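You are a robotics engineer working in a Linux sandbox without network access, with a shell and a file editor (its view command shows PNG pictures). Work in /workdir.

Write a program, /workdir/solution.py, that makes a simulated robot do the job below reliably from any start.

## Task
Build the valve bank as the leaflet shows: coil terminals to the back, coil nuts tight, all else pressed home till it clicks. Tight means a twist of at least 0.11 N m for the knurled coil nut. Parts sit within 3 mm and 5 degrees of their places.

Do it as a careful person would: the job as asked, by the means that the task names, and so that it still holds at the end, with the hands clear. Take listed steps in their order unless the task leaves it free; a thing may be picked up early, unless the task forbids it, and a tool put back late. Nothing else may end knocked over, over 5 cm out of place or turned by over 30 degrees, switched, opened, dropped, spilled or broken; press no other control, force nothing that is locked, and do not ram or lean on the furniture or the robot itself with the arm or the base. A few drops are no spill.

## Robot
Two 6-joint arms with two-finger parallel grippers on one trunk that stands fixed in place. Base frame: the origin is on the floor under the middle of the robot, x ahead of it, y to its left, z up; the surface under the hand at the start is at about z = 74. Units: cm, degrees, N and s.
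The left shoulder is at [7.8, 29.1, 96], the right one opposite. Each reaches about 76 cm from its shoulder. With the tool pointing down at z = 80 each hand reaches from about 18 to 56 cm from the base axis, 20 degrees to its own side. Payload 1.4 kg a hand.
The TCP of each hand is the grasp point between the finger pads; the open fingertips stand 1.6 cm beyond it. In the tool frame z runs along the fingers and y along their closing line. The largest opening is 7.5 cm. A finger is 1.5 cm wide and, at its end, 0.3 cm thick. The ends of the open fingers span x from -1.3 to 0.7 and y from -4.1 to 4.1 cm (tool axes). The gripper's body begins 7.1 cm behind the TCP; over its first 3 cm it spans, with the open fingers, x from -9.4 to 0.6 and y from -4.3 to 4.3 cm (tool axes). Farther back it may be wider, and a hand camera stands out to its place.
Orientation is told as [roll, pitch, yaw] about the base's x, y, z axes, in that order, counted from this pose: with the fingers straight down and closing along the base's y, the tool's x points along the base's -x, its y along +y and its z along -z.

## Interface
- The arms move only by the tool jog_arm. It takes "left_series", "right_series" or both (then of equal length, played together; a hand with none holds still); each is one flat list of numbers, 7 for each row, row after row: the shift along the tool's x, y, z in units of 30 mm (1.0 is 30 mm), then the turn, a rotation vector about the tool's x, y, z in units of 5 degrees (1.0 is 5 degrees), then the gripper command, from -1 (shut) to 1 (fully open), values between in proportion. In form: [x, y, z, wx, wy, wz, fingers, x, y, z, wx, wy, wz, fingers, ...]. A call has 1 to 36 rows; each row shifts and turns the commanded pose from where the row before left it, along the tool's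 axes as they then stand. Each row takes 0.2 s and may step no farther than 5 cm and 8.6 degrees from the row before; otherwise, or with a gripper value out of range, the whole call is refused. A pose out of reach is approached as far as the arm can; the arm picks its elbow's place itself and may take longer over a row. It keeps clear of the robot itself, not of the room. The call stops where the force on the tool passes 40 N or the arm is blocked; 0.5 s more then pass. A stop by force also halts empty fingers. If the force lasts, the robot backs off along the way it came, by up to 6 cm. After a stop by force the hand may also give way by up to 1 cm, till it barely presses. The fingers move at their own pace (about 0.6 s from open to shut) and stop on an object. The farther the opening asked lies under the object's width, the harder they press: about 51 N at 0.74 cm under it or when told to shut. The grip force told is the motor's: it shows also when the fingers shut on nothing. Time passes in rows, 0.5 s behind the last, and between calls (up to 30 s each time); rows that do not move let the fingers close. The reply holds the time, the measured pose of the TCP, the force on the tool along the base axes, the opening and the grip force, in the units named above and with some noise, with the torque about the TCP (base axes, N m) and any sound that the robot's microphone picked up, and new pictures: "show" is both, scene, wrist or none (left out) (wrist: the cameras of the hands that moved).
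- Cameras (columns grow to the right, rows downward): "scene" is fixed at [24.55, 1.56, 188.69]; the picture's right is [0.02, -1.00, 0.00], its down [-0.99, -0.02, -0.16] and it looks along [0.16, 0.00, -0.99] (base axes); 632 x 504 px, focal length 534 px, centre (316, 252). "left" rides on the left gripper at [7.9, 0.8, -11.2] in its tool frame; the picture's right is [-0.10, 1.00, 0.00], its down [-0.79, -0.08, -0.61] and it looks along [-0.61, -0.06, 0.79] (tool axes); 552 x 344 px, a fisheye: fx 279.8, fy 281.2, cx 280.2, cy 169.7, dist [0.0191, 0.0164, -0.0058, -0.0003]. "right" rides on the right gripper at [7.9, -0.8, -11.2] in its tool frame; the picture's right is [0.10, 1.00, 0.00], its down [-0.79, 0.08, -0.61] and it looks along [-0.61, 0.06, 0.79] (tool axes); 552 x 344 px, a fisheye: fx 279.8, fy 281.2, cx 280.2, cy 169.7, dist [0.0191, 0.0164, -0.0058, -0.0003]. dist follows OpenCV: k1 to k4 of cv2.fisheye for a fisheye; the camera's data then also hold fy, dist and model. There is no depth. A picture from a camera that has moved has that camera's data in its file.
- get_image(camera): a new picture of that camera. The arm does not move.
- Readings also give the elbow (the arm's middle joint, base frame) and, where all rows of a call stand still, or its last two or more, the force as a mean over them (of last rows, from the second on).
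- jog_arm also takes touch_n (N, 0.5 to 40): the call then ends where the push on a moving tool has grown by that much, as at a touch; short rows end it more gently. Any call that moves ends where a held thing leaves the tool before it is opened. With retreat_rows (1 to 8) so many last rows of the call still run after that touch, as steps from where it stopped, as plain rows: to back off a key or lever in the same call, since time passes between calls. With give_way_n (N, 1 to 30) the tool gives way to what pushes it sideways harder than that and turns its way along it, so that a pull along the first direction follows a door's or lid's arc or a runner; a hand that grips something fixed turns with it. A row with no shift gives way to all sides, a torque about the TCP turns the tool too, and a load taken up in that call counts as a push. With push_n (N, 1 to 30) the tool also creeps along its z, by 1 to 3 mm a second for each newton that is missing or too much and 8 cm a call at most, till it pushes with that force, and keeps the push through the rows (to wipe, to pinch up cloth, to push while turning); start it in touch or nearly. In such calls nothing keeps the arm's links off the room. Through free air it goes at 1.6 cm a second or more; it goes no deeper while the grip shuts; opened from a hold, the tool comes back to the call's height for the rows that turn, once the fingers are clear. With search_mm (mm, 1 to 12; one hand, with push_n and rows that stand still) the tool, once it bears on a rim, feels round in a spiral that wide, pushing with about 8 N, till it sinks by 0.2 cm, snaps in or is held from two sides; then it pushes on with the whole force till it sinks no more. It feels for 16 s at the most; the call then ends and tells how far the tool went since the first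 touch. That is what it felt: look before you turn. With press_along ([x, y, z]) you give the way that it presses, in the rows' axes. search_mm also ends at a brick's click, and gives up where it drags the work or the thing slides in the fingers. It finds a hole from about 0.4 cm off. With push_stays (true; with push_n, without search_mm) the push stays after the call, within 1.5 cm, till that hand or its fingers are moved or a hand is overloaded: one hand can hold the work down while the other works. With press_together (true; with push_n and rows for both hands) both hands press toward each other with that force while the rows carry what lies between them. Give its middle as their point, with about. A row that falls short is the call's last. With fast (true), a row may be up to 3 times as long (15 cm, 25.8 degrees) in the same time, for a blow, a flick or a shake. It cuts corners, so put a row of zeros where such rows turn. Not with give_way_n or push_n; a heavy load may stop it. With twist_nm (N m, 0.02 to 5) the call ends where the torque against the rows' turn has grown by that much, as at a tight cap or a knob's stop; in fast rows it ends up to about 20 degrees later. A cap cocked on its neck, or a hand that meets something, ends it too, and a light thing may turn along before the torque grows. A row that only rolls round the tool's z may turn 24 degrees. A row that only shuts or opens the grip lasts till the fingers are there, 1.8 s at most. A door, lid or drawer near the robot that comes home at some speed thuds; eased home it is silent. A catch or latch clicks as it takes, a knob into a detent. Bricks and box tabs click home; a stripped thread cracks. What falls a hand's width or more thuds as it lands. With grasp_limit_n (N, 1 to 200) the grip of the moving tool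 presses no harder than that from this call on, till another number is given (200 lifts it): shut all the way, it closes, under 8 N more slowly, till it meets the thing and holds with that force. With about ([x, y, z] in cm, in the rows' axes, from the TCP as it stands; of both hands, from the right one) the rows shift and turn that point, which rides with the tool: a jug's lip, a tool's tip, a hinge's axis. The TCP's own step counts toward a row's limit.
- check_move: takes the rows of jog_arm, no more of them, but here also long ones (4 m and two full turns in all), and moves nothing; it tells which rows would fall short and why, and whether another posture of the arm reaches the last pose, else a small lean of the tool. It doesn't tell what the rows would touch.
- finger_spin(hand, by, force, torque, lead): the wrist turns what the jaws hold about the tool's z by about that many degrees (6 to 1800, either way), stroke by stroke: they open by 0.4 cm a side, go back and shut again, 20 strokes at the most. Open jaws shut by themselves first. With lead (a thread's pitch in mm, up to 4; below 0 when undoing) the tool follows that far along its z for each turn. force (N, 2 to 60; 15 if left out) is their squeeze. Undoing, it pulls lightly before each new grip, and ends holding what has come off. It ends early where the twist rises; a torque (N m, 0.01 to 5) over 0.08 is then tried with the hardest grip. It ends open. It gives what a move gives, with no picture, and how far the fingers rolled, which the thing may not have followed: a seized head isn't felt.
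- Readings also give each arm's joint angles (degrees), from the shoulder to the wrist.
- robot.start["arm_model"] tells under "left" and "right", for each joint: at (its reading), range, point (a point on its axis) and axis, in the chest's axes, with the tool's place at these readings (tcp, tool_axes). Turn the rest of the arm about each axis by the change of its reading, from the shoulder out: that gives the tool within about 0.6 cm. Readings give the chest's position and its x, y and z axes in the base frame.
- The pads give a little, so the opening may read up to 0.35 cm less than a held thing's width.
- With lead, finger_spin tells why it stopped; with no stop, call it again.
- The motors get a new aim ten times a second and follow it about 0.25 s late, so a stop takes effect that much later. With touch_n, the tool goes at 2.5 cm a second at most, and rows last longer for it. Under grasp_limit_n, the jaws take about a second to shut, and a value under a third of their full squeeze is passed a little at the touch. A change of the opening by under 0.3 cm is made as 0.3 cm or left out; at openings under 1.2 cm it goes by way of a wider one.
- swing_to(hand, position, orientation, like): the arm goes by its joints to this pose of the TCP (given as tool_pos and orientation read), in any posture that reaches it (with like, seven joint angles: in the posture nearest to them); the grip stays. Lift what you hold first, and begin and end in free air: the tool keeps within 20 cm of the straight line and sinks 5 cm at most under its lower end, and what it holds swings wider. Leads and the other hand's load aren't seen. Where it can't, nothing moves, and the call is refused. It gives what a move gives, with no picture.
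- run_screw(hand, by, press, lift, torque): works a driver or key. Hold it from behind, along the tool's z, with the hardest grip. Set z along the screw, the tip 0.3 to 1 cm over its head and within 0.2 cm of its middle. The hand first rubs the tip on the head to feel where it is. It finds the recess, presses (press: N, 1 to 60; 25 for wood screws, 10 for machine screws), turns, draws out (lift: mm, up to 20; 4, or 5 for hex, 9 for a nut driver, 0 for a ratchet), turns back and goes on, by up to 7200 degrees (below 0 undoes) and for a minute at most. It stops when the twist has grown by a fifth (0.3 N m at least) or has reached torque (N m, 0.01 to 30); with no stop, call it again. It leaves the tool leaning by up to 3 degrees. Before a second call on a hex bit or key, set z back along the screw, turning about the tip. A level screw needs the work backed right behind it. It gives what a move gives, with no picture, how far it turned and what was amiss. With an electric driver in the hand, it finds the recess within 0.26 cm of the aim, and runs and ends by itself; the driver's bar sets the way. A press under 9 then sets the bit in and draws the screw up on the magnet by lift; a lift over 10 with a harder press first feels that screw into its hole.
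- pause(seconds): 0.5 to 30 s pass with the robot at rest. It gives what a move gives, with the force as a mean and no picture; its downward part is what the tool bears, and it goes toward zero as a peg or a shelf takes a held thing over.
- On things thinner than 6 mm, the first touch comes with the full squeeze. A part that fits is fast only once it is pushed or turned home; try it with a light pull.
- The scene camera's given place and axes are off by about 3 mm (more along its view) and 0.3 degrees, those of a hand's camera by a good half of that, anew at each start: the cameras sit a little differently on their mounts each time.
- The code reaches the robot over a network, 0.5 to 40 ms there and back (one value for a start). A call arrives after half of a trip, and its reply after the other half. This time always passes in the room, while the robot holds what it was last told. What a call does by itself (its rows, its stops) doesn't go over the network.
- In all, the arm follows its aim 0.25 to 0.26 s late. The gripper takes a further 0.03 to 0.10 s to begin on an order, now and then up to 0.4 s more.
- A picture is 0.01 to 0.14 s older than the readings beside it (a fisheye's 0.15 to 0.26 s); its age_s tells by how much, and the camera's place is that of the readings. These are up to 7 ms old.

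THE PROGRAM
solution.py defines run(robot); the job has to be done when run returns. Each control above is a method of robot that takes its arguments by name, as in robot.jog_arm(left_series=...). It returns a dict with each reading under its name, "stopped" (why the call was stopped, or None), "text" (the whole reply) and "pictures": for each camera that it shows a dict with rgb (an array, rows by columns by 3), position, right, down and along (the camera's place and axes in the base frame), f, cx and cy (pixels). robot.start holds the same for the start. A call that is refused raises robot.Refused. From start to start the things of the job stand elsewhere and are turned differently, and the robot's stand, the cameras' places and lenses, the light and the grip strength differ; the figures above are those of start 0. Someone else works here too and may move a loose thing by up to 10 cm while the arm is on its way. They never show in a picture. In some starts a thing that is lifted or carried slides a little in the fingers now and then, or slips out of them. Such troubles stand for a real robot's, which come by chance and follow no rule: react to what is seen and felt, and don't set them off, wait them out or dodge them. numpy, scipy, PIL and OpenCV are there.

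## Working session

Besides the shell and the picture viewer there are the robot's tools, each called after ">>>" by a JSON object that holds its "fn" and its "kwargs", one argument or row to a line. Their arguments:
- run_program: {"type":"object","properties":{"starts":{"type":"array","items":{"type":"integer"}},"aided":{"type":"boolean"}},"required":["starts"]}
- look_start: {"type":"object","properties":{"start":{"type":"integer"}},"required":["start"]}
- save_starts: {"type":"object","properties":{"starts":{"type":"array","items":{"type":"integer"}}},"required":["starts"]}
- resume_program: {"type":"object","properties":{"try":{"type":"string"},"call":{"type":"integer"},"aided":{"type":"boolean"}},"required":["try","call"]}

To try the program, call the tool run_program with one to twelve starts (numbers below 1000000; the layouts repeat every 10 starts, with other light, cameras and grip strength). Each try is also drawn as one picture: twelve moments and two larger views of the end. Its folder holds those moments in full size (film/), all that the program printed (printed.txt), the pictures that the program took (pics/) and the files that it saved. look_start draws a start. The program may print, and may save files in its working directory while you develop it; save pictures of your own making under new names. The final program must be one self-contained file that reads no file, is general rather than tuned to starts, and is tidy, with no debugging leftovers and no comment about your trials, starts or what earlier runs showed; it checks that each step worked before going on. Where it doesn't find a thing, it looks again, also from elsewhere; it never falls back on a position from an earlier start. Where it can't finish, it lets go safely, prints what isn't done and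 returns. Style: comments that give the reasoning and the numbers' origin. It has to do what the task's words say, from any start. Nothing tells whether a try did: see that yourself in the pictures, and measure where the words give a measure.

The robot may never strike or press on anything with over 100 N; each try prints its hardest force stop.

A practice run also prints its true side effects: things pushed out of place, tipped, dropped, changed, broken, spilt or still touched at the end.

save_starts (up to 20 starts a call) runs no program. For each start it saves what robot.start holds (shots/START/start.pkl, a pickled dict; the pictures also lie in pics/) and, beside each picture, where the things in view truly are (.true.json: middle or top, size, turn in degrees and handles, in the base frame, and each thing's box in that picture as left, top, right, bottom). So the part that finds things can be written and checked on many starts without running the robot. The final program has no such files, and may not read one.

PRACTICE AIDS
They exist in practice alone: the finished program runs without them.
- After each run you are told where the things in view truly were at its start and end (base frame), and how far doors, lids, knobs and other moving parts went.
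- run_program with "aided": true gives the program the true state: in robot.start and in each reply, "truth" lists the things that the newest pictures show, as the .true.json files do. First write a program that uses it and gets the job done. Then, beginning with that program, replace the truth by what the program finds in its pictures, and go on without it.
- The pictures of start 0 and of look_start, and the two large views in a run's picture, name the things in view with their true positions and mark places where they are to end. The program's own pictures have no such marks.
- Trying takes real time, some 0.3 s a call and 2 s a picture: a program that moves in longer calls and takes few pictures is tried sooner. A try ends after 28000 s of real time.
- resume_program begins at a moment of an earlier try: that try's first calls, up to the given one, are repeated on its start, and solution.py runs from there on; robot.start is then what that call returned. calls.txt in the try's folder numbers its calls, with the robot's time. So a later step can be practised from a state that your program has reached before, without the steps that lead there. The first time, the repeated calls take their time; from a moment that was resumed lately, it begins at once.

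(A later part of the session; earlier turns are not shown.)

>>> {"fn": "run_program", "kwargs": {
  "starts": [12,13,16,17,28,49,34,10],
  "aided": true
}}

```text
start 12: the program ran to its end; ended at 4885 s after 2812 calls; force stops 0; side effects: none; picture: runs/034_start12/film.png
truly, at the start (base frame, cm): plug-on coil middle [61.8, 33.8, 75.3], turned -115.0 degrees; plug-on coil middle [49.8, 21.0, 75.3], turned -103.0 degrees; plug-on coil middle [55.8, 22.7, 75.3], turned -123.0 degrees; plug-on coil middle [62.6, 12.0, 75.3], turned -96.0 degrees; blue bank valve middle [42.7, 27.9, 77.0], turned -103.0 degrees; green bank valve middle [43.3, 36.5, 75.1], turned -28.0 degrees; yellow bank valve middle [32.4, 14.9, 75.1], turned -135.0 degrees; orange bank valve middle [68.2, 25.3, 75.1], turned -15.0 degrees; knurled coil nut middle [30.7, -38.7, 74.6], turned -94.0 degrees; knurled coil nut middle [57.0, -12.5, 74.6], turned 35.0 degrees; knurled coil nut middle [48.6, -52.8, 74.6], turned -153.0 degrees; knurled coil nut middle [36.7, -27.1, 74.6], turned -111.0 degrees; blanking plate middle [52.5, 46.4, 74.9], turned 150.0 degrees; port stopper middle [62.4, -41.4, 74.6], turned 57.0 degrees; port stopper middle [58.9, -26.3, 74.6], turned -145.0 degrees; push-in gauge middle [56.5, -27.5, 75.5], turned 102.0 degrees
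truly, at the end (base frame, cm): plug-on coil middle [51.6, -11.8, 81.7], turned -91.0 degrees; plug-on coil middle [51.6, -2.2, 81.7], turned -90.0 degrees; plug-on coil middle [51.5, -7.0, 81.7], turned -90.0 degrees; plug-on coil middle [51.6, 2.7, 81.7], turned -90.0 degrees; blue bank valve middle [48.5, 2.6, 80.6], turned -90.0 degrees; green bank valve middle [48.5, -2.2, 80.6], turned -90.0 degrees; yellow bank valve middle [48.5, -7.0, 80.6], turned -90.0 degrees; orange bank valve middle [48.5, -11.8, 80.6], turned -90.0 degrees; knurled coil nut middle [50.9, -7.0, 83.6], turned -48.0 degrees; knurled coil nut middle [50.9, 2.7, 83.6], turned 137.0 degrees; knurled coil nut middle [50.9, -11.8, 83.6], turned -120.0 degrees; knurled coil nut middle [50.9, -2.2, 83.6], turned -68.0 degrees; blanking plate middle [48.5, -16.6, 78.5], turned -90.0 degrees; port stopper middle [45.2, -9.1, 78.3], turned 87.0 degrees; port stopper middle [45.8, -7.0, 80.8], turned 134.0 degrees; push-in gauge middle [50.5, 8.0, 78.3], turned 10.0 degrees
blue valve: the part slipped out of the fingers
nut on the orange valve: the part is not where it was
stopper in the orange valve: the part is not on its seat
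stopper in the orange valve: the part is not where it was
stopper in the orange valve: the fingers missed the part
stopper in the orange valve: the fingers missed the part
stopper in the orange valve: the part is not where it was
stopper in the orange valve: the fingers missed the part
stopper in the orange valve: the part is not where it was
stopper in the orange valve: the fingers missed the part
nipple: the part slipped out of the fingers
stopper in the orange valve: the fingers missed the part
stopper in the orange valve: the fingers missed the part
stopper in the orange valve: the part is not where it was
stopper in the orange valve: no hand can take it
Not done: stopper in the orange valve

start 13: the program ran to its end; ended at 3372 s after 2145 calls; force stops 0; side effects: none; picture: runs/034_start13/film.png
truly, at the start (base frame, cm): plug-on coil middle [43.8, 31.4, 75.3], turned -115.0 degrees; plug-on coil middle [48.0, 38.1, 75.3], turned -102.0 degrees; plug-on coil middle [62.0, 27.4, 75.3], turned -85.0 degrees; plug-on coil middle [58.2, 9.8, 75.3], turned -110.0 degrees; blue bank valve middle [46.3, 25.1, 77.0], turned -60.0 degrees; green bank valve middle [61.3, 51.4, 75.1], turned -179.0 degrees; yellow bank valve middle [33.3, -9.5, 75.1], turned 46.0 degrees; orange bank valve middle [30.5, 33.4, 75.1], turned -114.0 degrees; knurled coil nut middle [63.2, -10.5, 74.6], turned 164.0 degrees; knurled coil nut middle [36.0, -22.0, 74.6], turned 32.0 degrees; knurled coil nut middle [69.1, -34.2, 74.6], turned -28.0 degrees; knurled coil nut middle [46.8, -36.1, 74.6], turned 163.0 degrees; blanking plate middle [55.0, 36.1, 74.9], turned 151.0 degrees; port stopper middle [65.2, -19.1, 74.6], turned -42.0 degrees; port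 stopper middle [35.8, -36.3, 74.6], turned 145.0 degrees; push-in gauge middle [50.4, -49.3, 76.1], turned 176.0 degrees
truly, at the end (base frame, cm): plug-on coil middle [51.6, -2.0, 81.7], turned -90.0 degrees; plug-on coil middle [51.5, -6.8, 81.8], turned -91.0 degrees; plug-on coil middle [51.5, 2.8, 81.8], turned -89.0 degrees; plug-on coil middle [51.6, 7.6, 81.7], turned -91.0 degrees; blue bank valve middle [48.5, 7.6, 80.6], turned -90.0 degrees; green bank valve middle [48.5, 2.8, 80.7], turned -90.0 degrees; yellow bank valve middle [48.5, -2.0, 80.6], turned -90.0 degrees; orange bank valve middle [48.5, -6.8, 80.7], turned -90.0 degrees; knurled coil nut middle [50.9, 7.6, 83.6], turned -130.0 degrees; knurled coil nut middle [50.9, 2.8, 83.6], turned 62.0 degrees; knurled coil nut middle [50.8, -6.8, 83.7], turned 38.0 degrees; knurled coil nut middle [50.9, -2.0, 83.6], turned -106.0 degrees; blanking plate middle [48.5, -11.6, 78.5], turned -90.0 degrees; port stopper middle [45.8, -2.0, 80.8], turned -135.0 degrees; port stopper middle [45.8, -6.8, 80.8], turned 121.0 degrees; push-in gauge middle [50.5, 13.0, 78.3], turned 172.0 degrees
The valve bank is built.

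start 16: the program ran to its end; ended at 3678 s after 2325 calls; force stops 0; side effects: none; picture: runs/034_start16/film.png
truly, at the start (base frame, cm): plug-on coil middle [66.1, 22.6, 75.3], turned -87.0 degrees; plug-on coil middle [56.2, 22.9, 75.3], turned -110.0 degrees; plug-on coil middle [48.6, 7.2, 75.3], turned -111.0 degrees; plug-on coil middle [65.2, 6.1, 75.3], turned -61.0 degrees; blue bank valve middle [37.5, 2.0, 77.0], turned -106.0 degrees; green bank valve middle [40.9, 28.0, 75.1], turned 80.0 degrees; yellow bank valve middle [63.0, -3.9, 75.1], turned -66.0 degrees; orange bank valve middle [42.5, 16.3, 77.0], turned -117.0 degrees; knurled coil nut middle [37.8, -14.8, 74.6], turned -75.0 degrees; knurled coil nut middle [34.0, -48.8, 74.6], turned 84.0 degrees; knurled coil nut middle [37.4, -24.3, 74.6], turned -151.0 degrees; knurled coil nut middle [37.6, -29.6, 74.6], turned -17.0 degrees; blanking plate middle [60.0, 29.8, 74.9], turned 124.0 degrees; port stopper middle [63.2, -54.8, 74.6], turned 101.0 degrees; port stopper middle [39.6, -40.9, 74.6], turned -64.0 degrees; push-in gauge middle [34.0, -41.9, 76.1], turned -158.0 degrees
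truly, at the end (base frame, cm): plug-on coil middle [51.6, -21.8, 81.7], turned -90.0 degrees; plug-on coil middle [51.6, -17.1, 81.7], turned -90.0 degrees; plug-on coil middle [51.6, -7.5, 81.7], turned -90.0 degrees; plug-on coil middle [51.6, -12.2, 81.7], turned -87.0 degrees; blue bank valve middle [48.5, -7.5, 80.6], turned -90.0 degrees; green bank valve middle [48.5, -12.2, 80.6], turned -91.0 degrees; yellow bank valve middle [48.5, -17.0, 80.6], turned -90.0 degrees; orange bank valve middle [48.5, -21.8, 80.6], turned -90.0 degrees; knurled coil nut middle [50.9, -7.5, 83.6], turned 52.0 degrees; knurled coil nut middle [50.9, -21.8, 83.6], turned -155.0 degrees; knurled coil nut middle [50.9, -12.2, 83.6], turned 150.0 degrees; knurled coil nut middle [50.9, -17.0, 83.6], turned 65.0 degrees; blanking plate middle [48.5, -26.6, 78.5], turned -90.0 degrees; port stopper middle [45.8, -21.8, 80.8], turned -109.0 degrees; port stopper middle [45.8, -17.0, 80.8], turned 124.0 degrees; push-in gauge middle [50.5, -2.0, 78.3], turned 91.0 degrees
orange valve: the part slipped out of the fingers
gauge: the part sits askew in the fingers
nipple: the part does not find its seat
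The valve bank is built.

start 17: the program ran to its end; ended at 5387 s after 3135 calls; force stops 0; side effects: none; picture: runs/034_start17/film.png
truly, at the start (base frame, cm): plug-on coil middle [66.7, 18.8, 75.3], turned -96.0 degrees; plug-on coil middle [64.9, 12.3, 75.3], turned -94.0 degrees; plug-on coil middle [52.3, 15.1, 75.3], turned -108.0 degrees; plug-on coil middle [60.4, -5.4, 75.3], turned -53.0 degrees; blue bank valve middle [38.1, 9.2, 77.0], turned -67.0 degrees; green bank valve middle [45.8, 32.3, 75.1], turned 88.0 degrees; yellow bank valve middle [73.0, 10.4, 75.1], turned 22.0 degrees; orange bank valve middle [75.8, 24.8, 75.1], turned 165.0 degrees; knurled coil nut middle [44.9, -38.5, 74.6], turned 45.0 degrees; knurled coil nut middle [57.5, -36.1, 74.6], turned -45.0 degrees; knurled coil nut middle [33.0, -54.9, 74.6], turned 104.0 degrees; knurled coil nut middle [38.9, -38.7, 74.6], turned -142.0 degrees; blanking plate middle [61.5, -18.4, 74.9], turned -63.0 degrees; port stopper middle [64.2, -41.4, 74.6], turned -115.0 degrees; port stopper middle [69.4, -57.6, 74.6], turned -12.0 degrees; push-in gauge middle [41.6, -31.8, 76.1], turned -174.0 degrees
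truly, at the end (base frame, cm): plug-on coil middle [51.5, -21.8, 81.7], turned -91.0 degrees; plug-on coil middle [51.6, -17.0, 81.7], turned -90.0 degrees; plug-on coil middle [51.5, -12.1, 81.7], turned -92.0 degrees; plug-on coil middle [51.6, -7.5, 81.7], turned -90.0 degrees; blue bank valve middle [48.5, -7.5, 80.6], turned -90.0 degrees; green bank valve middle [48.5, -12.1, 80.7], turned -90.0 degrees; yellow bank valve middle [48.5, -17.0, 80.6], turned -90.0 degrees; orange bank valve middle [48.5, -21.8, 80.6], turned -90.0 degrees; knurled coil nut middle [50.9, -12.0, 83.6], turned -58.0 degrees; knurled coil nut middle [50.9, -7.5, 83.6], turned 117.0 degrees; knurled coil nut middle [50.9, -21.8, 83.6], turned -110.0 degrees; knurled coil nut middle [50.9, -17.0, 83.6], turned -105.0 degrees; blanking plate middle [48.5, -26.6, 78.5], turned -90.0 degrees; port stopper middle [45.8, -17.0, 80.8], turned 44.0 degrees; port stopper middle [45.8, -21.8, 80.8], turned 88.0 degrees; push-in gauge middle [50.5, -2.0, 78.3], turned -173.0 degrees
stopper in the yellow valve: the part is not on its seat
stopper in the yellow valve: the part is not on its seat
stopper in the yellow valve: the part is not on its seat
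stopper in the yellow valve: the part is not on its seat
stopper in the yellow valve: the part is not where it was
stopper in the orange valve: it is nowhere to be seen
nipple: the part is not on its seat
nipple: the part slipped out of the fingers
The valve bank is built.

start 28: the program ran to its end; ended at 4594 s after 2510 calls; force stops 0; side effects: none; picture: runs/034_start28/film.png
truly, at the start (base frame, cm): plug-on coil middle [44.2, 21.0, 75.3], turned 136.0 degrees; plug-on coil middle [49.8, 13.5, 75.3], turned 78.0 degrees; plug-on coil middle [61.6, 12.0, 75.3], turned -91.0 degrees; plug-on coil middle [57.8, 7.3, 75.3], turned -83.0 degrees; blue bank valve middle [64.1, 21.0, 75.1], turned -26.0 degrees; green bank valve middle [45.8, 34.8, 75.1], turned 166.0 degrees; yellow bank valve middle [30.7, -6.7, 75.1], turned -76.0 degrees; orange bank valve middle [29.0, 29.4, 75.1], turned -15.0 degrees; knurled coil nut middle [39.0, -17.9, 74.6], turned 80.0 degrees; knurled coil nut middle [39.6, -64.1, 74.6], turned 138.0 degrees; knurled coil nut middle [40.0, -28.2, 74.6], turned -110.0 degrees; knurled coil nut middle [70.7, -55.9, 74.6], turned -69.0 degrees; blanking plate middle [68.9, 7.2, 74.9], turned 176.0 degrees; port stopper middle [55.1, -63.4, 74.6], turned -9.0 degrees; port stopper middle [63.6, -55.7, 74.6], turned -21.0 degrees; push-in gauge middle [58.3, -33.3, 76.1], turned 57.0 degrees
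truly, at the end (base frame, cm): plug-on coil middle [51.6, -16.9, 81.7], turned -87.0 degrees; plug-on coil middle [51.6, -7.5, 81.7], turned -92.0 degrees; plug-on coil middle [51.6, -21.9, 81.8], turned -91.0 degrees; plug-on coil middle [51.6, -12.3, 81.7], turned -91.0 degrees; blue bank valve middle [48.5, -7.4, 80.6], turned -90.0 degrees; green bank valve middle [48.5, -12.2, 80.6], turned -90.0 degrees; yellow bank valve middle [48.5, -17.0, 80.6], turned -90.0 degrees; orange bank valve middle [48.5, -21.8, 80.7], turned -91.0 degrees; knurled coil nut middle [50.9, -7.5, 83.6], turned 155.0 degrees; knurled coil nut middle [50.9, -17.0, 83.6], turned -152.0 degrees; knurled coil nut middle [50.9, -12.2, 83.6], turned -100.0 degrees; knurled coil nut middle [50.8, -21.8, 83.7], turned -88.0 degrees; blanking plate middle [48.5, -26.6, 78.5], turned -90.0 degrees; port stopper middle [45.8, -21.8, 80.8], turned -108.0 degrees; port stopper middle [45.8, -17.0, 80.8], turned 133.0 degrees; push-in gauge middle [50.5, -2.0, 78.3], turned 61.0 degrees
blue valve: the part is not where it was
blue valve: the part is not where it was
blue valve: the part is not where it was
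blue valve: the part is not where it was
plate: the part is not where it was
nut on the yellow valve: the part is not where it was
The valve bank is built.

start 49: the program ran to its end; ended at 3243 s after 2056 calls; force stops 0; side effects: none; picture: runs/034_start49/film.png
truly, at the start (base frame, cm): plug-on coil middle [40.9, 25.9, 75.3], turned 143.0 degrees; plug-on coil middle [43.4, 14.5, 75.3], turned -87.0 degrees; plug-on coil middle [56.1, 10.0, 75.3], turned -106.0 degrees; plug-on coil middle [59.0, 1.3, 75.3], turned 114.0 degrees; blue bank valve middle [47.5, 9.2, 77.0], turned -91.0 degrees; green bank valve middle [49.0, 25.7, 75.1], turned -93.0 degrees; yellow bank valve middle [62.1, -18.6, 75.1], turned 51.0 degrees; orange bank valve middle [31.9, 27.9, 75.1], turned 35.0 degrees; knurled coil nut middle [34.3, -32.6, 74.6], turned -53.0 degrees; knurled coil nut middle [61.1, -27.7, 74.6], turned 146.0 degrees; knurled coil nut middle [41.9, -49.9, 74.6], turned -129.0 degrees; knurled coil nut middle [47.6, -69.4, 74.6], turned 30.0 degrees; blanking plate middle [71.7, 26.4, 74.9], turned -10.0 degrees; port stopper middle [63.0, -35.5, 74.6], turned -116.0 degrees; port stopper middle [41.1, -28.3, 74.6], turned 53.0 degrees; push-in gauge middle [36.5, -58.0, 76.1], turned -126.0 degrees
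truly, at the end (base frame, cm): plug-on coil middle [51.6, -21.9, 81.8], turned -91.0 degrees; plug-on coil middle [51.5, -17.1, 81.8], turned -90.0 degrees; plug-on coil middle [51.6, -7.5, 81.7], turned -90.0 degrees; plug-on coil middle [51.5, -12.2, 81.7], turned -91.0 degrees; blue bank valve middle [48.5, -7.4, 80.6], turned -90.0 degrees; green bank valve middle [48.5, -12.1, 80.6], turned -91.0 degrees; yellow bank valve middle [48.5, -17.0, 80.7], turned -91.0 degrees; orange bank valve middle [48.5, -21.8, 80.7], turned -90.0 degrees; knurled coil nut middle [50.9, -12.1, 83.6], turned -30.0 degrees; knurled coil nut middle [50.9, -7.5, 83.6], turned -151.0 degrees; knurled coil nut middle [50.8, -17.0, 83.7], turned 54.0 degrees; knurled coil nut middle [50.8, -21.8, 83.7], turned 94.0 degrees; blanking plate middle [48.5, -26.6, 78.5], turned -90.0 degrees; port stopper middle [45.8, -21.8, 80.8], turned -51.0 degrees; port stopper middle [45.8, -17.0, 80.8], turned 138.0 degrees; push-in gauge middle [50.5, -2.0, 78.3], turned -59.0 degrees
coil on the orange valve: the part is not where it was
The valve bank is built.

start 34: the program ran to its end; ended at 5141 s after 2896 calls; force stops 0; side effects: none; picture: runs/034_start34/film.png
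truly, at the start (base frame, cm): plug-on coil middle [45.2, 43.1, 75.3], turned 35.0 degrees; plug-on coil middle [66.7, 24.1, 75.3], turned -80.0 degrees; plug-on coil middle [54.3, 24.9, 75.3], turned -68.0 degrees; plug-on coil middle [51.1, 18.0, 75.3], turned -108.0 degrees; blue bank valve middle [45.4, 24.6, 77.0], turned -105.0 degrees; green bank valve middle [33.8, 33.7, 75.1], turned 0.0 degrees; yellow bank valve middle [32.7, 11.6, 75.1], turned -121.0 degrees; orange bank valve middle [66.5, 39.1, 75.1], turned 45.0 degrees; knurled coil nut middle [69.8, -45.7, 74.6], turned -45.0 degrees; knurled coil nut middle [40.4, -34.6, 74.6], turned -14.0 degrees; knurled coil nut middle [62.8, -34.0, 74.6], turned -153.0 degrees; knurled coil nut middle [39.2, -16.8, 74.6], turned 49.0 degrees; blanking plate middle [62.1, 12.9, 74.9], turned -71.0 degrees; port stopper middle [67.7, -34.6, 74.6], turned 73.0 degrees; port stopper middle [60.8, -52.8, 74.6], turned 131.0 degrees; push-in gauge middle [45.8, -56.0, 76.1], turned -168.0 degrees
truly, at the end (base frame, cm): plug-on coil middle [51.6, -11.9, 81.7], turned -90.0 degrees; plug-on coil middle [51.6, -7.0, 81.7], turned -90.0 degrees; plug-on coil middle [51.6, -2.3, 81.7], turned -91.0 degrees; plug-on coil middle [51.6, 2.5, 81.7], turned -91.0 degrees; blue bank valve middle [48.5, 2.6, 80.7], turned -91.0 degrees; green bank valve middle [48.5, -2.2, 80.6], turned -90.0 degrees; yellow bank valve middle [48.5, -7.0, 80.6], turned -90.0 degrees; orange bank valve middle [48.5, -11.8, 80.6], turned -90.0 degrees; knurled coil nut middle [50.9, -7.0, 83.6], turned 17.0 degrees; knurled coil nut middle [50.9, -2.2, 83.6], turned 48.0 degrees; knurled coil nut middle [50.9, 2.6, 83.6], turned -64.0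 degrees; knurled coil nut middle [50.9, -11.8, 83.6], turned 41.0 degrees; blanking plate middle [48.5, -16.6, 78.5], turned -90.0 degrees; port stopper middle [45.8, -7.0, 80.8], turned 45.0 degrees; port stopper middle [45.8, -11.8, 80.8], turned -161.0 degrees; push-in gauge middle [50.5, 8.0, 78.3], turned 172.0 degrees
blue valve: a finger has landed on something
nut on the blue valve: the nut does not come tight
nut on the orange valve: the part is not where it was
nut on the orange valve: the part is not where it was
nut on the orange valve: the fingers missed the part
nut on the orange valve: the part is not where it was
nut on the orange valve: the fingers missed the part
nut on the orange valve: the fingers missed the part
nut on the orange valve: the part is not where it was
nut on the orange valve: the looks at the part do not agree
nut on the orange valve: the looks at the part do not agree
nut on the orange valve: the part is not where it was
nut on the orange valve: the part is not where it was
The valve bank is built.

start 10: the program ran to its end; ended at 3460 s after 2270 calls; force stops 0; side effects: none; picture: runs/034_start10/film.png
truly, at the start (base frame, cm): plug-on coil middle [54.5, 43.7, 75.3], turned -101.0 degrees; plug-on coil middle [45.0, 22.2, 75.3], turned -78.0 degrees; plug-on coil middle [60.7, 27.3, 75.3], turned -62.0 degrees; plug-on coil middle [64.7, 11.2, 75.3], turned -83.0 degrees; blue bank valve middle [48.6, 28.3, 77.0], turned -121.0 degrees; green bank valve middle [33.7, 29.9, 75.1], turned -97.0 degrees; yellow bank valve middle [63.0, 2.0, 75.1], turned 174.0 degrees; orange bank valve middle [72.4, 33.0, 75.1], turned 80.0 degrees; knurled coil nut middle [37.4, -34.8, 74.6], turned -1.0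 degrees; knurled coil nut middle [27.3, -31.9, 74.6], turned -37.0 degrees; knurled coil nut middle [59.4, -18.8, 74.6], turned 147.0 degrees; knurled coil nut middle [42.9, -46.8, 74.6], turned -130.0 degrees; blanking plate middle [43.7, 40.4, 74.9], turned 51.0 degrees; port stopper middle [39.0, -30.4, 74.6], turned -105.0 degrees; port stopper middle [62.7, -32.1, 74.6], turned 152.0 degrees; push-in gauge middle [33.8, -27.3, 76.1], turned 105.0 degrees
truly, at the end (base frame, cm): plug-on coil middle [51.6, -6.8, 81.7], turned -92.0 degrees; plug-on coil middle [51.6, 7.7, 81.7], turned -90.0 degrees; plug-on coil middle [51.6, -2.1, 81.7], turned -94.0 degrees; plug-on coil middle [51.6, 2.7, 81.7], turned -91.0 degrees; blue bank valve middle [48.5, 7.7, 80.6], turned -90.0 degrees; green bank valve middle [48.5, 2.8, 80.6], turned -90.0 degrees; yellow bank valve middle [48.5, -2.0, 80.6], turned -90.0 degrees; orange bank valve middle [48.5, -6.8, 80.6], turned -90.0 degrees; knurled coil nut middle [50.9, 2.8, 83.6], turned 28.0 degrees; knurled coil nut middle [50.9, -2.0, 83.6], turned -34.0 degrees; knurled coil nut middle [50.9, 7.7, 83.6], turned -172.0 degrees; knurled coil nut middle [50.9, -6.8, 83.6], turned 100.0 degrees; blanking plate middle [48.5, -11.6, 78.5], turned -90.0 degrees; port stopper middle [45.8, -2.0, 80.8], turned -151.0 degrees; port stopper middle [45.8, -6.8, 80.8], turned 149.0 degrees; push-in gauge middle [50.5, 13.0, 78.3], turned 137.0 degrees
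The valve bank is built.
```

```bash
cd /workdir; cp -r src dev/src_v7; python3 dev/st.py 034_ | fold -w 230; for s in 10 16 28; do echo "-- $s"; grep -E "twist|squared" runs/034_start$s/log.txt | tr -s ' ' | tr '\n' ';' | cut -c1-900; echo; done
```

```text
## 034_start10
pre: | stock [('blue': | blue: R43 L30 L10! | green: L-30 L20! | yellow: L-30 L20! | orange: L50 R-30 L30s! | plate: L0 R10! | coil blue: L10+ | coil green: L20+ | coil yellow: L30+ | coil orange: L40+ | nut blue: R40x+(12) | nut 
green: R30+(14) | nut yellow: R20+(15) | nut orange: R20+(13) | stopper yellow: R10 L50! | stopper orange: R30 R40! | back silencer: R30 R-30! | front silencer: R9 R-30! | gauge: L40! | nipple: R-30+ttt
## 034_start12
pre: | stock [('blue': | blue: R35 <slipped out of> R32 blk R15 R20 L20! | green: L40 L20! | yellow: L-30 L30s! | orange: L40 R20s! | plate: L10 R20! | coil blue: L30+ | coil green: L30+ | coil yellow: L40+ | coil orange: L50+ | n
ut blue: L20+(15) | nut green: R30+(16) | nut yellow: R20+(15) | nut orange: <is not where i> R20+(14) | stopper yellow: R20 R50! | stopper orange: R35 R50+tt <is not on its > <is not where i> R10 <fingers missed> L25 <fingers mis
sed> <is not where i> R9 <fingers missed> <is not where i> R-40 <fingers missed> | back silencer: R0 R-30! | front silencer: R10 R-30! | gauge: L35! | nipple: R-30 <slipped out of> R-30+t R30 <fingers missed> R9 <fingers missed> <
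is not where i> <no hand can ta>
## 034_start13
pre: | stock [('blue': | blue: L20 R42 L10! | green: L30 L-40 L20s! | yellow: R0 L-30 L20! | orange: L-30 R20s! | plate: L0 R10! | coil blue: L10+ | coil green: L20+ | coil yellow: L30+ | coil orange: L40+ | nut blue: R40xxxx+(13)
 | nut green: R30+(18) | nut yellow: R30+(16) | nut orange: R40x+(14) | stopper yellow: R40 L50+tt | stopper orange: R10 R50! | back silencer: R0 R-30! | front silencer: R50! | gauge: R40! | nipple: R-30+t
## 034_start16
pre: | stock [('blue': | blue: R30 L40 R10! | green: L40 R20! | yellow: R-30 R20! | orange: L10 R20 <slipped out of> R20! | plate: L30 R10! | coil blue: R30+ | coil green: R10+ | coil yellow: L20 R10+ | coil orange: L40 R10+ | nut
 blue: R20+(12) | nut green: R10+(13) | nut yellow: R10+(12) | nut orange: R10+(12) | stopper yellow: R50!ttt | stopper orange: R40 R50+tt | back silencer: R28 R50! | front silencer: R30! | gauge: R-19sxsxsxsx <sits askew in > L-5
! | nipple: R30 R-30sxsxsxsxsx <does not find > R-30!
## 034_start17
pre: | stock [('blue': | blue: R20 R30 drag R10! | green: L40 R20! | yellow: L50 R20! | orange: drag L40 L-40 R20! | plate: R10! | coil blue: R10+ | coil green: L50+ | coil yellow: L30 R10+ | coil orange: L30 R10+ | nut blue: R20+
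(12) | nut green: R10+(12) | nut yellow: R10+(12) | nut orange: R10+(12) | stopper yellow: R30 R50+t <is not on its > R40 R50+t <is not on its > R-10 R50+ <is not on its > R-20 R50+ <is not on its > drag <is not where i> R40! | st
opper orange: <it is nowhere > drag drag drag R40! | back silencer: R40sx! | front silencer: R-30! | gauge: R20! | nipple: R-30sxsxsxs+ <is not on its > R40 <slipped out of> R40!
## 034_start28
pre: | stock [('blue': | blue: blk <is not where i> blk L20 drag <is not where i> <is not where i> <is not where i> drag drag L40 R10! | green: L0 L50 R20s! | yellow: L50 R20s! | orange: L10 L-40 R20s! | plate: <is not where i> L0
 R10! | coil blue: L0 R20+ | coil green: R20+ | coil yellow: L0 R10+ | coil orange: L10 R10+ | nut blue: R20+(14) | nut green: R20+(12) | nut yellow: R40 <is not where i> R10+(12) | nut orange: R50 R-20+(12) | stopper yellow: R40s
x! | stopper orange: R40! | back silencer: R20 R-30+t | front silencer: R10 R-30! | gauge: R20! | nipple: R10 R-30!
## 034_start34
pre: | stock [('blue': | blue: L50 <a finger has l> R30 L20s! | green: L0 L-30 L20s! | yellow: L-40 R20! | orange: R40 R10! | plate: L30 R10! | coil blue: L20+ | coil green: L30+ | coil yellow: L40+ | coil orange: L0 R10+ | nut bl
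ue: R30+(13) <nut does not c>(4) | nut green: R20+(14) | nut yellow: R40xxx+(12) | nut orange: <is not where i> blk R10 <is not where i> R-19 <fingers missed> <is not where i> R10 <fingers missed> L10 <fingers missed> <is not wher
e i> <looks at do no> | stopper yellow: R35 R50+t | stopper orange: R30 L50+t | back silencer: R-30! | front silencer: R28s! | gauge: R40! | nipple: R-30! <looks at do no> <is not where i> <is not where i> R20+(12)tt
## 034_start49
pre: | stock [('blue': | blue: drag R30 L30s! | green: L40 R20! | yellow: R30 R10! | orange: L0 L-40 R20! | plate: L0 R20! | coil blue: L40+ | coil green: R10+ | coil yellow: R30+ | coil orange: <is not where i> L0 R10+ | nut blue
: R20+(12) | nut green: R10xx+(12) | nut yellow: R10+(12) | nut orange: R30+(13) | stopper yellow: R10 R50! | stopper orange: R-30 R50! | back silencer: R30 R-30sxsx! | front silencer: R10 R-30! | gauge: R20! | nipple: R10 R-30!
-- 10
 twist 0.29 [-90.0]; twist 0.51 [-90.0]; twist 0.3 [-90.0]; twist 0.47 [-90.0]; twist 0.07 [-90.0]; twist 2.19 [-90.0]; twist 2.52 [-90.0]; twist 0.0 [-90.0]; twist 0.0 [-95.0]; twist -2.4 [-95.0]; squared 0.44 [ 0.05 -0. 0.06 0.79 1.03 -0.05] 2.18; twist 1.93 [-90.0]; twist 1.75 [-91.0]; twist -2.36 [-95.0]; squared 0.18 [ 0.04 0.02 0.12 0.83 -0.02 -0.12] 2.18; twist 2.56 [-89.0]; twist 1.54 [-89.0]; twist 1.65 [-89.0]; twist 2.06 [-89.0]; twist -1.87 [-94.0]; twist -2.37 [-94.0]; twist -0.16 [-91.0]; twist -0.14 [-91.0]; twist -0.31 [-91.0]; twist -0.4 [-91.0]; twist -0.77 [-91.0]; twist -0.98 [-92.0];

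-- 16
 twist 0.47 [-90.0]; twist 0.86 [-90.0]; twist 0.76 [-90.0]; twist 1.1 [-90.0]; twist 1.16 [-90.0]; twist 1.15 [-90.0]; twist 0.66 [-90.0]; twist 0.41 [-87.0]; twist 1.78 [-87.0]; twist 2.46 [-87.0]; twist 2.04 [-87.0]; twist 2.04 [-87.0]; twist 2.08 [-87.0]; twist -1.22 []; twist -1.69 []; twist -1.8 []; squared 1.0 [-0.05 -0.01 0.08 -0.7 -0.17 0.26] 2.18; twist -1.01 [-90.0]; twist -1.6 []; twist -1.19 []; twist -1.08 [-90.0]; twist -1.37 []; twist -1.39 []; twist -1.74 []; squared 1.0 [-0.02 0.08 0.26 -1.39 -0.8 0.18] 2.18; twist 0.45 [-90.0]; twist -0.36 [-90.0]; twist -0.55 [-90.0]; twist -0.63 [-90.0];

-- 28
 twist -0.92 [-93.0]; twist -1.32 [-93.0]; twist -0.8 [-93.0]; twist -1.29 [-93.0]; twist -2.0 [-93.0]; squared 1.11 [ 0.11 -0.03 0.11 0.22 0. -0.11] 2.19; twist -0.54 [-92.0]; twist -0.28 [-92.0]; twist -0.72 [-91.0]; twist 0.14 [-91.0]; twist -0.57 [-91.0]; twist -0.02 [-91.0]; twist 0.24 [-91.0]; twist -0.27 [-91.0]; twist -0.73 [-91.0]; twist 1.43 [-87.0]; twist 2.94 [-87.0]; twist 1.94 [-86.0]; twist 3.12 [-86.0]; squared 1.03 [-0. -0.04 0.02 -0.61 -0.33 0.56] 2.2; twist 2.67 [-87.0]; twist 3.23 [-87.0]; twist -0.83 [-92.0]; twist -1.22 [-92.0]; twist -1.19 [-92.0]; twist -1.98 [-92.0]; squared 1.0 [ 0.04 0.16 0.12 -1.5 -0.88 0.18] 2.17; twist -0.25 [-90.0]; twist -0.85 [-90.0]; twist -0.22 [-91.0];
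```

```bash
cd /workdir; cat dev/lg.sh; W=170 dev/lg.sh 034_start17 '===== stopper in the yellow' 'SNAG' 'rest |poise|held|find' | tail -48
```

```text
#!/bin/bash
# lg.sh RUN 'from' 'to' [grep -v pattern]
sed -n "/===== $2/,/===== ${3:-zzz}/p" /workdir/runs/$1/log.txt | grep -v "${4:-poise\|pulse\|obs \|held \|look \|found \|fitted\|press [0-9]}" | sed 's/; the commanded pose is now the measured one//; s/  */ /g' | cut -c1-${W:-190}
```

```bash
cd /workdir; cat src/e_arm.py
```

```text
# ---------------------------------------------------------------- the arms
# Link lengths, from robot.start["arm_model"]: the shoulder is 2 cm off the first joint's axis,
# then come the upper arm, the cranked forearm, the wrist link and the TCP, 4.41 cm off the roll axis.
SHOULDER, UPPER, FORE, WRIST = 2.0, 26.4, np.array([24.5, 6.0]), 7.4
TCP = pose([[0, 0, 1], [0, 1, 0], [-1, 0, 0]], [16.63, 0, -4.41])
DOWN = pose(np.diag([-1.0, 1.0, -1.0]))             # the tool pose that reads [0, 0, 0]
JOINTS = [0, 1, 3, 4, 5, 6]                         # the third of the seven readings is a dummy
# Degrees by which each joint stops short of its aim (friction), and its droop, as the readings show them.
STICK = np.array([0.25, 1.35, 0.95, 0.75, 0.78, 0.82])
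DROOP = np.array([0.0, 0.25, 0.2, 0.0, 0.0, 0.0])
# Share of that lag by which a link trails its own motor, as the hand camera shows it; of any more lag, FLEX.
GIVE, FLEX = np.array([0.50, 0.06, 0.05, 0.18, 0.25, 0.52]), 0.08
# A pulse of one row starts to move a wrist joint at this many degrees, and moves it by this share of the rest.
PULSE_START, PULSE_GAIN = np.array([1.6, 1.25, 1.15]), np.array([0.68, 0.45, 0.45])
SPRING = np.array([80.0, 80, 80, 11, 10, 7])              # N m per radian that the aim leads, from the force readings
PARK = np.array([95.0, -5.0, 105.0, 75.0, 0.0, 0.0])   # pointing sideways, out of the scene camera's way


class Arm:
    """One arm: kinematics, moves that allow for friction, and a running estimate of its true pose.

    Joint angles are kept with the signs of the right arm and with the wrist's 90 degrees taken off.
    """

    def __init__(self, robot, side):
        self.robot, self.side = robot, side
        model, chest = robot.start["arm_model"][side], np.array(robot.start["chest position"])
        mirror = np.sign(model["axis"][0][2])
        self.signs = np.array([mirror, 1, 1, 1, -mirror, mirror])
        self.zero = np.array([0, 0, 0, 0, 90.0, 0])
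        self.limits = np.sort((np.array(model["range"])[JOINTS].T - self.zero) * self.signs, axis=0)
        self.base = chest + [model["point"][0][0], model["point"][0][1], model["point"][1][2]]
        self.outward = np.sign(self.base[1])
        self.grip, self.q, self.heard, self.halted = 1.0, None, "", ""
        self.pops = []                                          # where the hand was when a push fit came out
        self.fits = [] #DEBUG
        self.edges = np.array([-STICK, STICK]) - DROOP          # how far the aim must lead to move a joint either way
        self.pulses = np.array([PULSE_START, PULSE_START])
        # Unknowns of the true pose and their spread: 6 joint offsets, sag of three joints, GIVE's error,
        # the shoulder's place, the camera's mount, and a remainder that holds only near the last look.
        self.spread = np.r_[1.0, 1.0, 1.5, 2.0, 1.5, 3.0, [0.08, 0.15, 0.5], [0.15, 0.04, 0.04, 0.1, 0.15, 0.15],
                            [0.6] * 3, [0.15] * 3, [0.2] * 3, [0.12] * 3, [0.25] * 3]
        self.errors, self.doubt = np.zeros(len(self.spread)), np.diag(self.spread ** 2)
        self.note(robot.start)
        self.aim = self.q.copy()
        self.aim_pose = self.read.copy()
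        self.mount = inverse(self.read) @ Picture(robot.start["pictures"][side]).pose

    def frames(self, q):
        """Poses of the six joints and of the TCP."""
        q = np.asarray(q, float)
        out = [shift(self.base) @ spin(EZ, q[..., 0])]
        for link, axis, angle in (((SHOULDER, 0, 0), EY, q[..., 1]), ((0, 0, UPPER), EY, q[..., 2] - 90),
                                  ((FORE[0], 0, FORE[1]), EY, q[..., 3]), ((WRIST, 0, 0), EZ, q[..., 4]),
                                  ((0, 0, 0), EX, q[..., 5])):
            out.append(out[-1] @ pose(turn(np.multiply.outer(angle, axis)), link))
        return out + [out[-1] @ TCP]

    def forward(self, q):
        return self.frames(q)[-1]

    def silhouette(self):
        joints = np.array(self.frames(self.q))[[1, 2, 3, 4, 6], :3, 3]
        return [(LIMB, shift(p)) for a, b in zip(joints, joints[1:]) for p in np.linspace(a, b, int(norm(b - a) / 8) + 2)]

    def jacobian(self, q):
        """cm and degrees at the TCP for each degree of each joint."""
        frames = np.array(self.frames(q))
        axes = frames[np.arange(6), :3, [2, 1, 1, 1, 2, 0]]
        return np.vstack([np.radians(np.cross(axes, frames[6, :3, 3] - frames[:6, :3, 3])).T, axes.T])

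    def solve(self, tool):
        """Joint angles (elbow up) for TCP poses; NaN where the arm is too short."""
        hand = tool @ inverse(TCP)
        wrist = hand[..., :3, 3] - self.base
        q1 = np.degrees(np.arctan2(wrist[..., 1], wrist[..., 0]))
        r = turn(np.multiply.outer(-q1, EZ)) @ hand[..., :3, :3]
        pitch = np.arctan2(-r[..., 2, 0], r[..., 0, 0])
        q5 = np.degrees(np.arcsin(np.clip(r[..., 1, 0], -1, 1)))
        q6 = np.degrees(np.arctan2(-r[..., 1, 2], r[..., 1, 1]))
        out = norm(wrist[..., :2]) - SHOULDER - WRIST * np.cos(pitch)
        up = wrist[..., 2] + WRIST * np.sin(pitch)
        fore, crank = norm(FORE), np.arctan2(FORE[0], FORE[1])
        cosine = (out ** 2 + up ** 2 - UPPER ** 2 - fore ** 2) / (2 * UPPER * fore)
        bend = np.arccos(np.where(np.abs(cosine) < 1, cosine, np.nan))
        q2 = np.degrees(np.arctan2(out, up) - np.arctan2(fore * np.sin(bend), UPPER + fore * np.cos(bend)))
        q3 = np.degrees(bend - crank) + 90
        return np.stack([q1, q2, q3, np.degrees(pitch) - q2 - q3 + 90, q5, q6], axis=-1)

    def room(self, q):
        """Degrees left to the nearest joint limit; the elbow's is where it is nearly straight."""
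        low = np.maximum(self.limits[0], [-125, -30, 20, -88, -70, -118])
        high = np.minimum(self.limits[1], [125, 118, 150, 88, 70, 118])
        return np.nan_to_num(np.minimum(q - low, high - q), nan=-99).min(axis=-1)

    # -- the true pose

    def bias(self, q, errors):
        """What the links' angles have beyond the readings; the sag grows with each joint's lever."""
        reach = np.radians(np.cumsum(q[..., 1:4], axis=-1))
        lever = np.stack([9 * np.sin(reach[..., 0]) + 5 * np.sin(reach[..., 1]), 5 * np.sin(reach[..., 1]),
                          np.sin(reach[..., 2])], axis=-1)
        out = np.broadcast_to(errors[:6], q.shape).copy()
        out[..., 1:4] += (errors[6:9] + [0.06, 0.1, 0.5]) * lever
        return out

    def true_pose(self, q, lag=0.0, errors=None):
        e = self.errors if errors is None else errors
        play = np.clip(lag, -1.4 * STICK, 1.4 * STICK)
        tool = self.forward(q + self.bias(q, e) + (GIVE + e[9:15]) * play + FLEX * (lag - play))
        return pose(turn(e[27:30]) @ tool[..., :3, :3], tool[..., :3, 3] + e[15:18] + e[24:27])

    def expect(self, picture, spot):
        """Allows for the bench's frame being as far off as the scene camera's 0.3 cm and 0.3 degrees make it at a spot."""
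        way = picture.pose[:3, 3] - spot
        self.doubt[15:17, 15:17] = np.eye(2) * (np.hypot(0.3, np.radians(0.3) * norm(way)) / unit(way)[2]) ** 2

    def lens(self, errors=None):
        """The camera in the tool's frame."""
        return moved(self.mount, (self.errors if errors is None else errors)[18:24])

    @property
    def tool(self):
        return self.true_pose(self.q, self.q - self.aim)

    def joints_for(self, tool):
        """The readings at which the tool truly has this pose."""
        e = self.errors
        links = self.solve(pose(turn(-e[27:30]) @ tool[..., :3, :3], tool[..., :3, 3] - e[15:18] - e[24:27]))
        return links - self.bias(links - self.bias(links, e), e)

    def observe(self, picture, things, others, centre, slack, guess=(0, 0, 0), carried=False, least=0.35):
        """Fits things in a picture, and shares what is amiss between the arm's unknowns and their own slack.

        This is a Kalman update. It gives the fit, whose motion then leads to the things' true poses, or None.
        """
        tool = self.tool

        def seen(e):
            now = self.true_pose(self.q, self.q - self.aim, e)
            motion = picture.pose @ inverse(now @ self.lens(e)) @ (now @ inverse(tool) if carried else np.eye(4))
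            return gap(shift(centre), motion @ shift(centre))

        picture.pose = tool @ self.lens()
        slope = np.array([seen(self.errors + 1e-3 * d) for d in np.eye(len(self.errors))]).T / 1e-3
        doubt = slope @ self.doubt @ slope.T + slack
        reach = np.clip(2.5 * np.sqrt(np.trace(doubt[:3, :3])) * picture.focal[0] / norm(centre - picture.pose[:3, 3]), 5, 44)
        size = max(solid.radius for solid, _ in things)
        fit, ray = None, unit(centre - picture.pose[:3, 3])
        # Distance shows only as size, so a poor fit is tried again from nearer and from farther.
        for depth in (0, -0.9, 0.9):
            if fit is None or fit.share < 0.55:
                again = Fit(picture, things, others, centre, doubt, 7 if np.any(guess) else reach, np.clip(size, 2, 5), guess + depth * ray)
                fit = again if fit is None or again.share > fit.share + 0.08 else fit
        log('      obs',len(things),round(size,1),'reach',round(reach),'share',round(fit.share,2),fit.count,getattr(fit,'step',None)); self.fits.append(fit) #DEBUG
        if fit.share < least or fit.count < 20:
            return None
        gain = self.doubt @ slope.T @ np.linalg.inv(doubt)
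        self.errors = self.errors + gain @ fit.step
        self.doubt = self.doubt - gain @ (doubt - np.linalg.inv(np.linalg.inv(doubt) + fit.weight)) @ gain.T
        before, picture.pose = picture.pose, self.tool @ self.lens()
        fit.motion = picture.pose @ inverse(before) @ fit.motion
        return fit

    def note(self, reply):
        """Takes in a reply's readings."""
        self.reply, side = reply, self.side
        self.width = reply[side + "_grip_width"]
        sounds = " ".join(line for line in reply["text"].splitlines() if line.startswith("heard"))
        self.heard += sounds
        self.pops += [reply[side + "_tool_pos"]] * ("pop" in sounds)
        if extra(reply) and self.q is not None: log('   !!',extra(reply)) #DEBUG
        rotation = Rotation.from_euler("xyz", reply[side + "_orientation"], degrees=True).as_matrix()
        self.read = pose(rotation, reply[side + "_tool_pos"]) @ DOWN
        q = (np.array(reply[side + "_joint angles"])[JOINTS] - self.zero) * self.signs
        # The joints are told to 0.1 degree only; the pose, told to 0.1 mm, refines them.
        slope, trust = self.jacobian(q), np.diag([9.0, 9, 9, 1, 1, 1])
        q = q + np.linalg.solve(slope.T @ trust @ slope + np.eye(6), slope.T @ trust @ gap(self.forward(q), self.read))
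        if self.q is not None:
            # The remainder fades over some 20 degrees of joint travel.
            keep = np.ones(len(self.errors))
            keep[24:] = np.exp(-norm(q - self.q) / 20)
            self.errors = self.errors * keep
            self.doubt = self.doubt * np.outer(keep, keep) + np.diag(self.spread ** 2 * (1 - keep ** 2))
        self.q = q

    # -- moving

    def send(self, aims, grip=None, rest=0, **options):
        """Plays joint aims as rows, then rest rows that stand still."""
        self.grip = self.grip if grip is None else grip
        rows, poses = [], [self.aim_pose]
        for tool in list(self.forward(np.array(aims))) if len(aims) else []:
            step = inverse(poses[-1]) @ tool
            rows.append(np.r_[step[:3, 3] / 3, turn_of(step) / 5, self.grip])
            poses.append(tool)
        rows += [np.r_[np.zeros(6), self.grip]] * rest
        poses += poses[-1:] * rest
        for first in range(0, len(rows), 36):
            series = [round(float(v), 5) for row in rows[first:first + 36] for v in row]
            self.note(self.robot.jog_arm(**{self.side + "_series": series}, **options))
            text = self.reply["text"]
            self.halted = self.reply["stopped"] or ("short" if "commanded pose is now" in text or "out of reach" in text else "")
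            if self.halted or "push_n" in options:
                return self.reset_aim()
            self.aim_pose = poses[min(first + 36, len(rows))]
            self.aim = self.solve(self.aim_pose)

    def reset_aim(self):
        """Sets the commanded pose anew, by a swing to where the tool already is.

        A stop or a push leaves that pose unknown, and over some hundred rows it drifts by millimetres.
        """
        aim = self.forward(self.slack())
        angles = Rotation.from_matrix((aim @ DOWN)[:3, :3]).as_euler("xyz", degrees=True)
        try:
            self.note(self.robot.swing_to(hand=self.side, position=aim[:3, 3].tolist(), orientation=angles.tolist(),
                                          like=self.reply[self.side + "_joint angles"]))
        except self.robot.Refused:
            log('   REFUSED swing') #DEBUG
            aim = self.read if self.halted else self.aim_pose
        self.aim_pose, self.aim = aim, self.solve(aim)

    def follow(self, path, speed=4.0, push=0.0, **options):
        """Runs through joint postures, leading each joint by its friction. speed is in cm a row, push in N downward."""
        aims, q, lead = [], self.q, np.clip(self.aim - self.q, *self.edges)
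        for goal in path:
            probe = self.forward(np.linspace(q, goal, 7))
            length = 6 * max(norm(np.diff(probe[:, :3, 3], axis=0)).max() / speed,
                             norm(turn_of(inverse(probe[:-1]) @ probe[1:])).max() / min(2 * speed, 7.0))
            count = max(1, int(np.ceil(length)))
            # A joint that hardly has to move is left as it is.
            lead = np.where(np.abs(goal - q) > 0.1, self.lead(goal - q), lead)
            aims += list(np.linspace(q, goal, count + 1)[1:] + lead + self.springs(goal, -push * EZ, np.zeros(3)))
            q, way = goal, goal - q
        self.send(self.paced(aims), **options)
        if not self.halted and not push:
            # The lag scatters from move to move, so the rule follows it only slowly.
            self.edges += 0.12 * (self.aim - self.q - self.edges) * np.array([way < -0.3, way > 0.3])
            self.edges = np.clip(self.edges, *np.array([[-2 * STICK, 0.3 * STICK], [-0.3 * STICK, 2 * STICK]]) - DROOP)

    def lead(self, way):
        return np.where(way > 0, self.edges[1], self.edges[0])

    def paced(self, aims):
        """The aims within the joints' ranges and split into steps that a row may take."""
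        out = [self.aim]
        for aim in np.clip(aims, np.maximum(self.limits[0] + 0.5, [-180, -90, 16, -90, -90, -180]), self.limits[1] - 0.5):
            step = gap(*self.forward(np.array([out[-1], aim])))
            count = int(max(norm(step[:3]) / 4.7, norm(step[3:]) / 8.1)) + 1
            out += list(np.linspace(out[-1], aim, count + 1)[1:])
        return out[1:]

    def line(self, goal, step=1.0):
        """Joint postures along the straight line to a true TCP pose."""
        start = self.true_pose(self.q)
        way = gap(start, goal)
        count = int(max(norm(way[:3]) / step, norm(way[3:]) / (8 * step))) + 1
        path = self.joints_for(np.array([moved(start, way * k / count) for k in range(1, count + 1)]))
        if self.room(path).min() < -3:
            raise Snag("out of reach")
        return path

    def slope_at(self, point, q=None):
        """As jacobian, for a point that rides with the tool."""
        q = self.q if q is None else q
        slope = self.jacobian(q)
        slope[:3] += np.radians(np.cross(slope[3:].T, self.true_pose(q)[:3, :3] @ point)).T
        return slope

    def springs(self, q, force, point):
        """The lag at which the motors push a point that rides with the tool with a force (N along the base's axes)."""
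        return np.degrees(force @ np.degrees(self.slope_at(point, q)[:3]) / 100 / SPRING) if force.any() else np.zeros(6)

    def slack(self):
        """The aim midway between the friction's edges, at which the aim's own scatter stirs no joint."""
        return self.q + self.edges.mean(axis=0)

    def over(self, goal, point, height):
        """The pose from which the shoulder alone swings a point of the tool down by height cm to the goal."""
        q = self.joints_for(goal)
        if self.room(q) < -3:
            raise Snag("out of reach")
        return self.true_pose(q + np.eye(6)[1] * height / self.slope_at(point, q)[2, 1])

    def raised(self, tool, height):
        """The pose straight above, as the shoulder and the wrist's pitch reach it while the elbow stays as it is."""
        q = self.joints_for(tool)
        if self.room(q) < -3:
            raise Snag("out of reach")
        for _ in range(4):
            q[[1, 3]] += np.linalg.lstsq(self.jacobian(q)[:3, [1, 3]], height / 4 * EZ, rcond=None)[0]
        return self.true_pose(q)

    def poise(self, goal, point, height, level, within, twist):
        """Stops height cm (give or take level) above a goal, where the shoulder alone swings a point onto its place.

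        The big joints stick and jump by millimetres, so the last of the miss is taken out with pulses of the wrist.
        twist is the turn about the vertical, in degrees, that does no harm. Tells whether the hand had to move.
        """
        over = self.over(goal, point, max(height, 0.5))
        trust, runs = np.diag(np.array([within, within, np.inf, 2.0, 2.0, twist]) ** -2.0), 0
        boost = 0.0
        for k in range(12):
            slope = self.slope_at(point)
            miss = gap(self.true_pose(self.q) @ shift(point), goal @ shift(point))
            high, arc = -miss[2] - height, slope[:, 1] / slope[2, 1]
            miss, wrist = miss - arc * miss[2], slope[:, 3:] - np.outer(arc, slope[2, 3:])
            log('      poise',high+height,miss,self.aim-self.q) #DEBUG
            aside = norm(miss[:2]) > within * (1 + k // 4 / 3) or abs(miss[5]) > twist
            if runs < 3 and (abs(high) > 2.5 or norm(miss[:2]) > 0.8 or norm(miss[3:5]) > 3 + runs):
                runs += 1
                self.follow(self.line(over), 1.0, rest=3)
            elif high < -level or high > level and not aside:
                # Short swings tend to fall short by 1 to 3 mm.
                boost = np.clip(boost * (boost * high > 0) + 0.1 * np.sign(high), -0.5, 0.5)
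                self.lower(high + boost, point)
                self.relax()
            elif aside:
                self.pulse(np.linalg.solve(wrist.T @ trust @ wrist + 0.3 * np.eye(3), wrist.T @ trust @ miss))
            else:
                break
            if self.halted:
                raise Snag("the arm was stopped")
        return k > 0

    def pulse(self, step):
        """Moves the wrist joints a little by a brief kick of their aims, and learns how hard a kick each needs."""
        step = np.clip(step, -1.3, 1.3) * (np.abs(step) > 0.06)
        way, before = ((step > 0).astype(int), np.arange(3)), self.q
        kick = np.sign(step) * self.pulses[way] + step / PULSE_GAIN
        self.send(self.paced([self.slack() + np.r_[0, 0, 0, kick], self.slack() + np.r_[0, 0, 0, step]]))
        short = np.sign(step) * (step - (self.q - before)[3:])
        self.pulses[way] = np.clip(self.pulses[way] + 0.55 * short, 0.7, 3.2)
        log('      pulse',step,self.q-before,self.pulses.ravel()) #DEBUG

    def lower(self, depth, point):
        """Swings down by the shoulder alone; what the tool meets stops it softly, at about 3 N for each cm too many."""
        step = depth / -self.slope_at(point)[2, 1]
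        aims = np.tile(self.slack(), (int(abs(depth) / 0.6) + 2, 1))
        aims[:, 1] = self.q[1] + self.lead(step)[1] + np.linspace(0, step, len(aims))
        b=self.q #DEBUG
        self.send(self.paced(aims), rest=1)
        log('      lower',depth,step,self.q-b,self.edges[:,1]) #DEBUG

    def relax(self):
        """Takes all push off, so that nothing jumps when the hand lets go; a loaded arm springs back in stages."""
        for _ in range(3):
            before = self.q
            self.send(self.paced([self.slack()]))
            if np.abs(self.q - before).max() < 0.3:
                break

    def pressing(self, force, point):
        """The aim that pushes a point that rides with the tool down with so many N."""
        lag = self.springs(self.q, -force * EZ, point)
        return self.q + lag + np.where(np.abs(lag) > 0.2, self.lead(lag), 0)

    def press(self, point, forces):
        """Pushes down harder step by step, till something clicks home or the arm can give no more."""
        for force in forces:
            if self.clicked() or self.width < 0.3 and self.thing:
                break
            aim = self.pressing(force, point)
            self.send(self.paced([aim]), rest=1)
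            log('      press',force,carry(self.tool,point),self.reply[self.side+'_ft_force'],self.width,self.heard,self.halted) #DEBUG
            # A stem binds if the push is a little aslant; swaying it round by 3 N finds the straight one.
            if force >= 20 and not self.clicked() and not self.halted:
                self.send(self.paced(np.vstack([aim + self.springs(self.q, 3 * spin(EZ, ROUND[::2])[:, :3, 0], point), aim])), rest=1)
                log('      press',force+100,carry(self.tool,point),self.reply[self.side+'_ft_force'],self.width,self.heard,self.halted) #DEBUG
            if self.halted:
                break

    def clicked(self):
        return "snap" in self.heard or "click" in self.heard

    def open(self, width):
        self.send([], grip=min(width / 3.75 - 1, 1.0), rest=3)

    def shut(self, force=200):
        self.send([], grip=-1.0, rest=3, grasp_limit_n=force)

    def look(self):
        """A picture at rest, with the best estimate of the camera's pose."""
        self.reset_aim()
        self.send([], rest=1, show="wrist")
        pictures = self.reply["pictures"] or self.robot.get_image(camera=self.side)["pictures"]
        # Even at rest, the play in the joints lets the remainder drift a little from look to look.
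        self.doubt[24:, 24:] += np.diag((0.15 * self.spread[24:]) ** 2)
        picture = Picture(pictures[self.side], self.tool @ self.lens())
        self.fits=[]; REC.append(dict(tag=TAG[0],t=self.reply['time'],side=self.side,held=getattr(self,'held',None),pic=small(pictures[self.side]),pose=picture.pose,tool=self.tool,q=self.q,aim=self.aim,width=self.width,truth=self.reply.get('truth'),fits=self.fits,errors=self.errors)); log('    look',len(REC)-1,TAG[0],self.reply['time']) #DEBUG
        return picture
```

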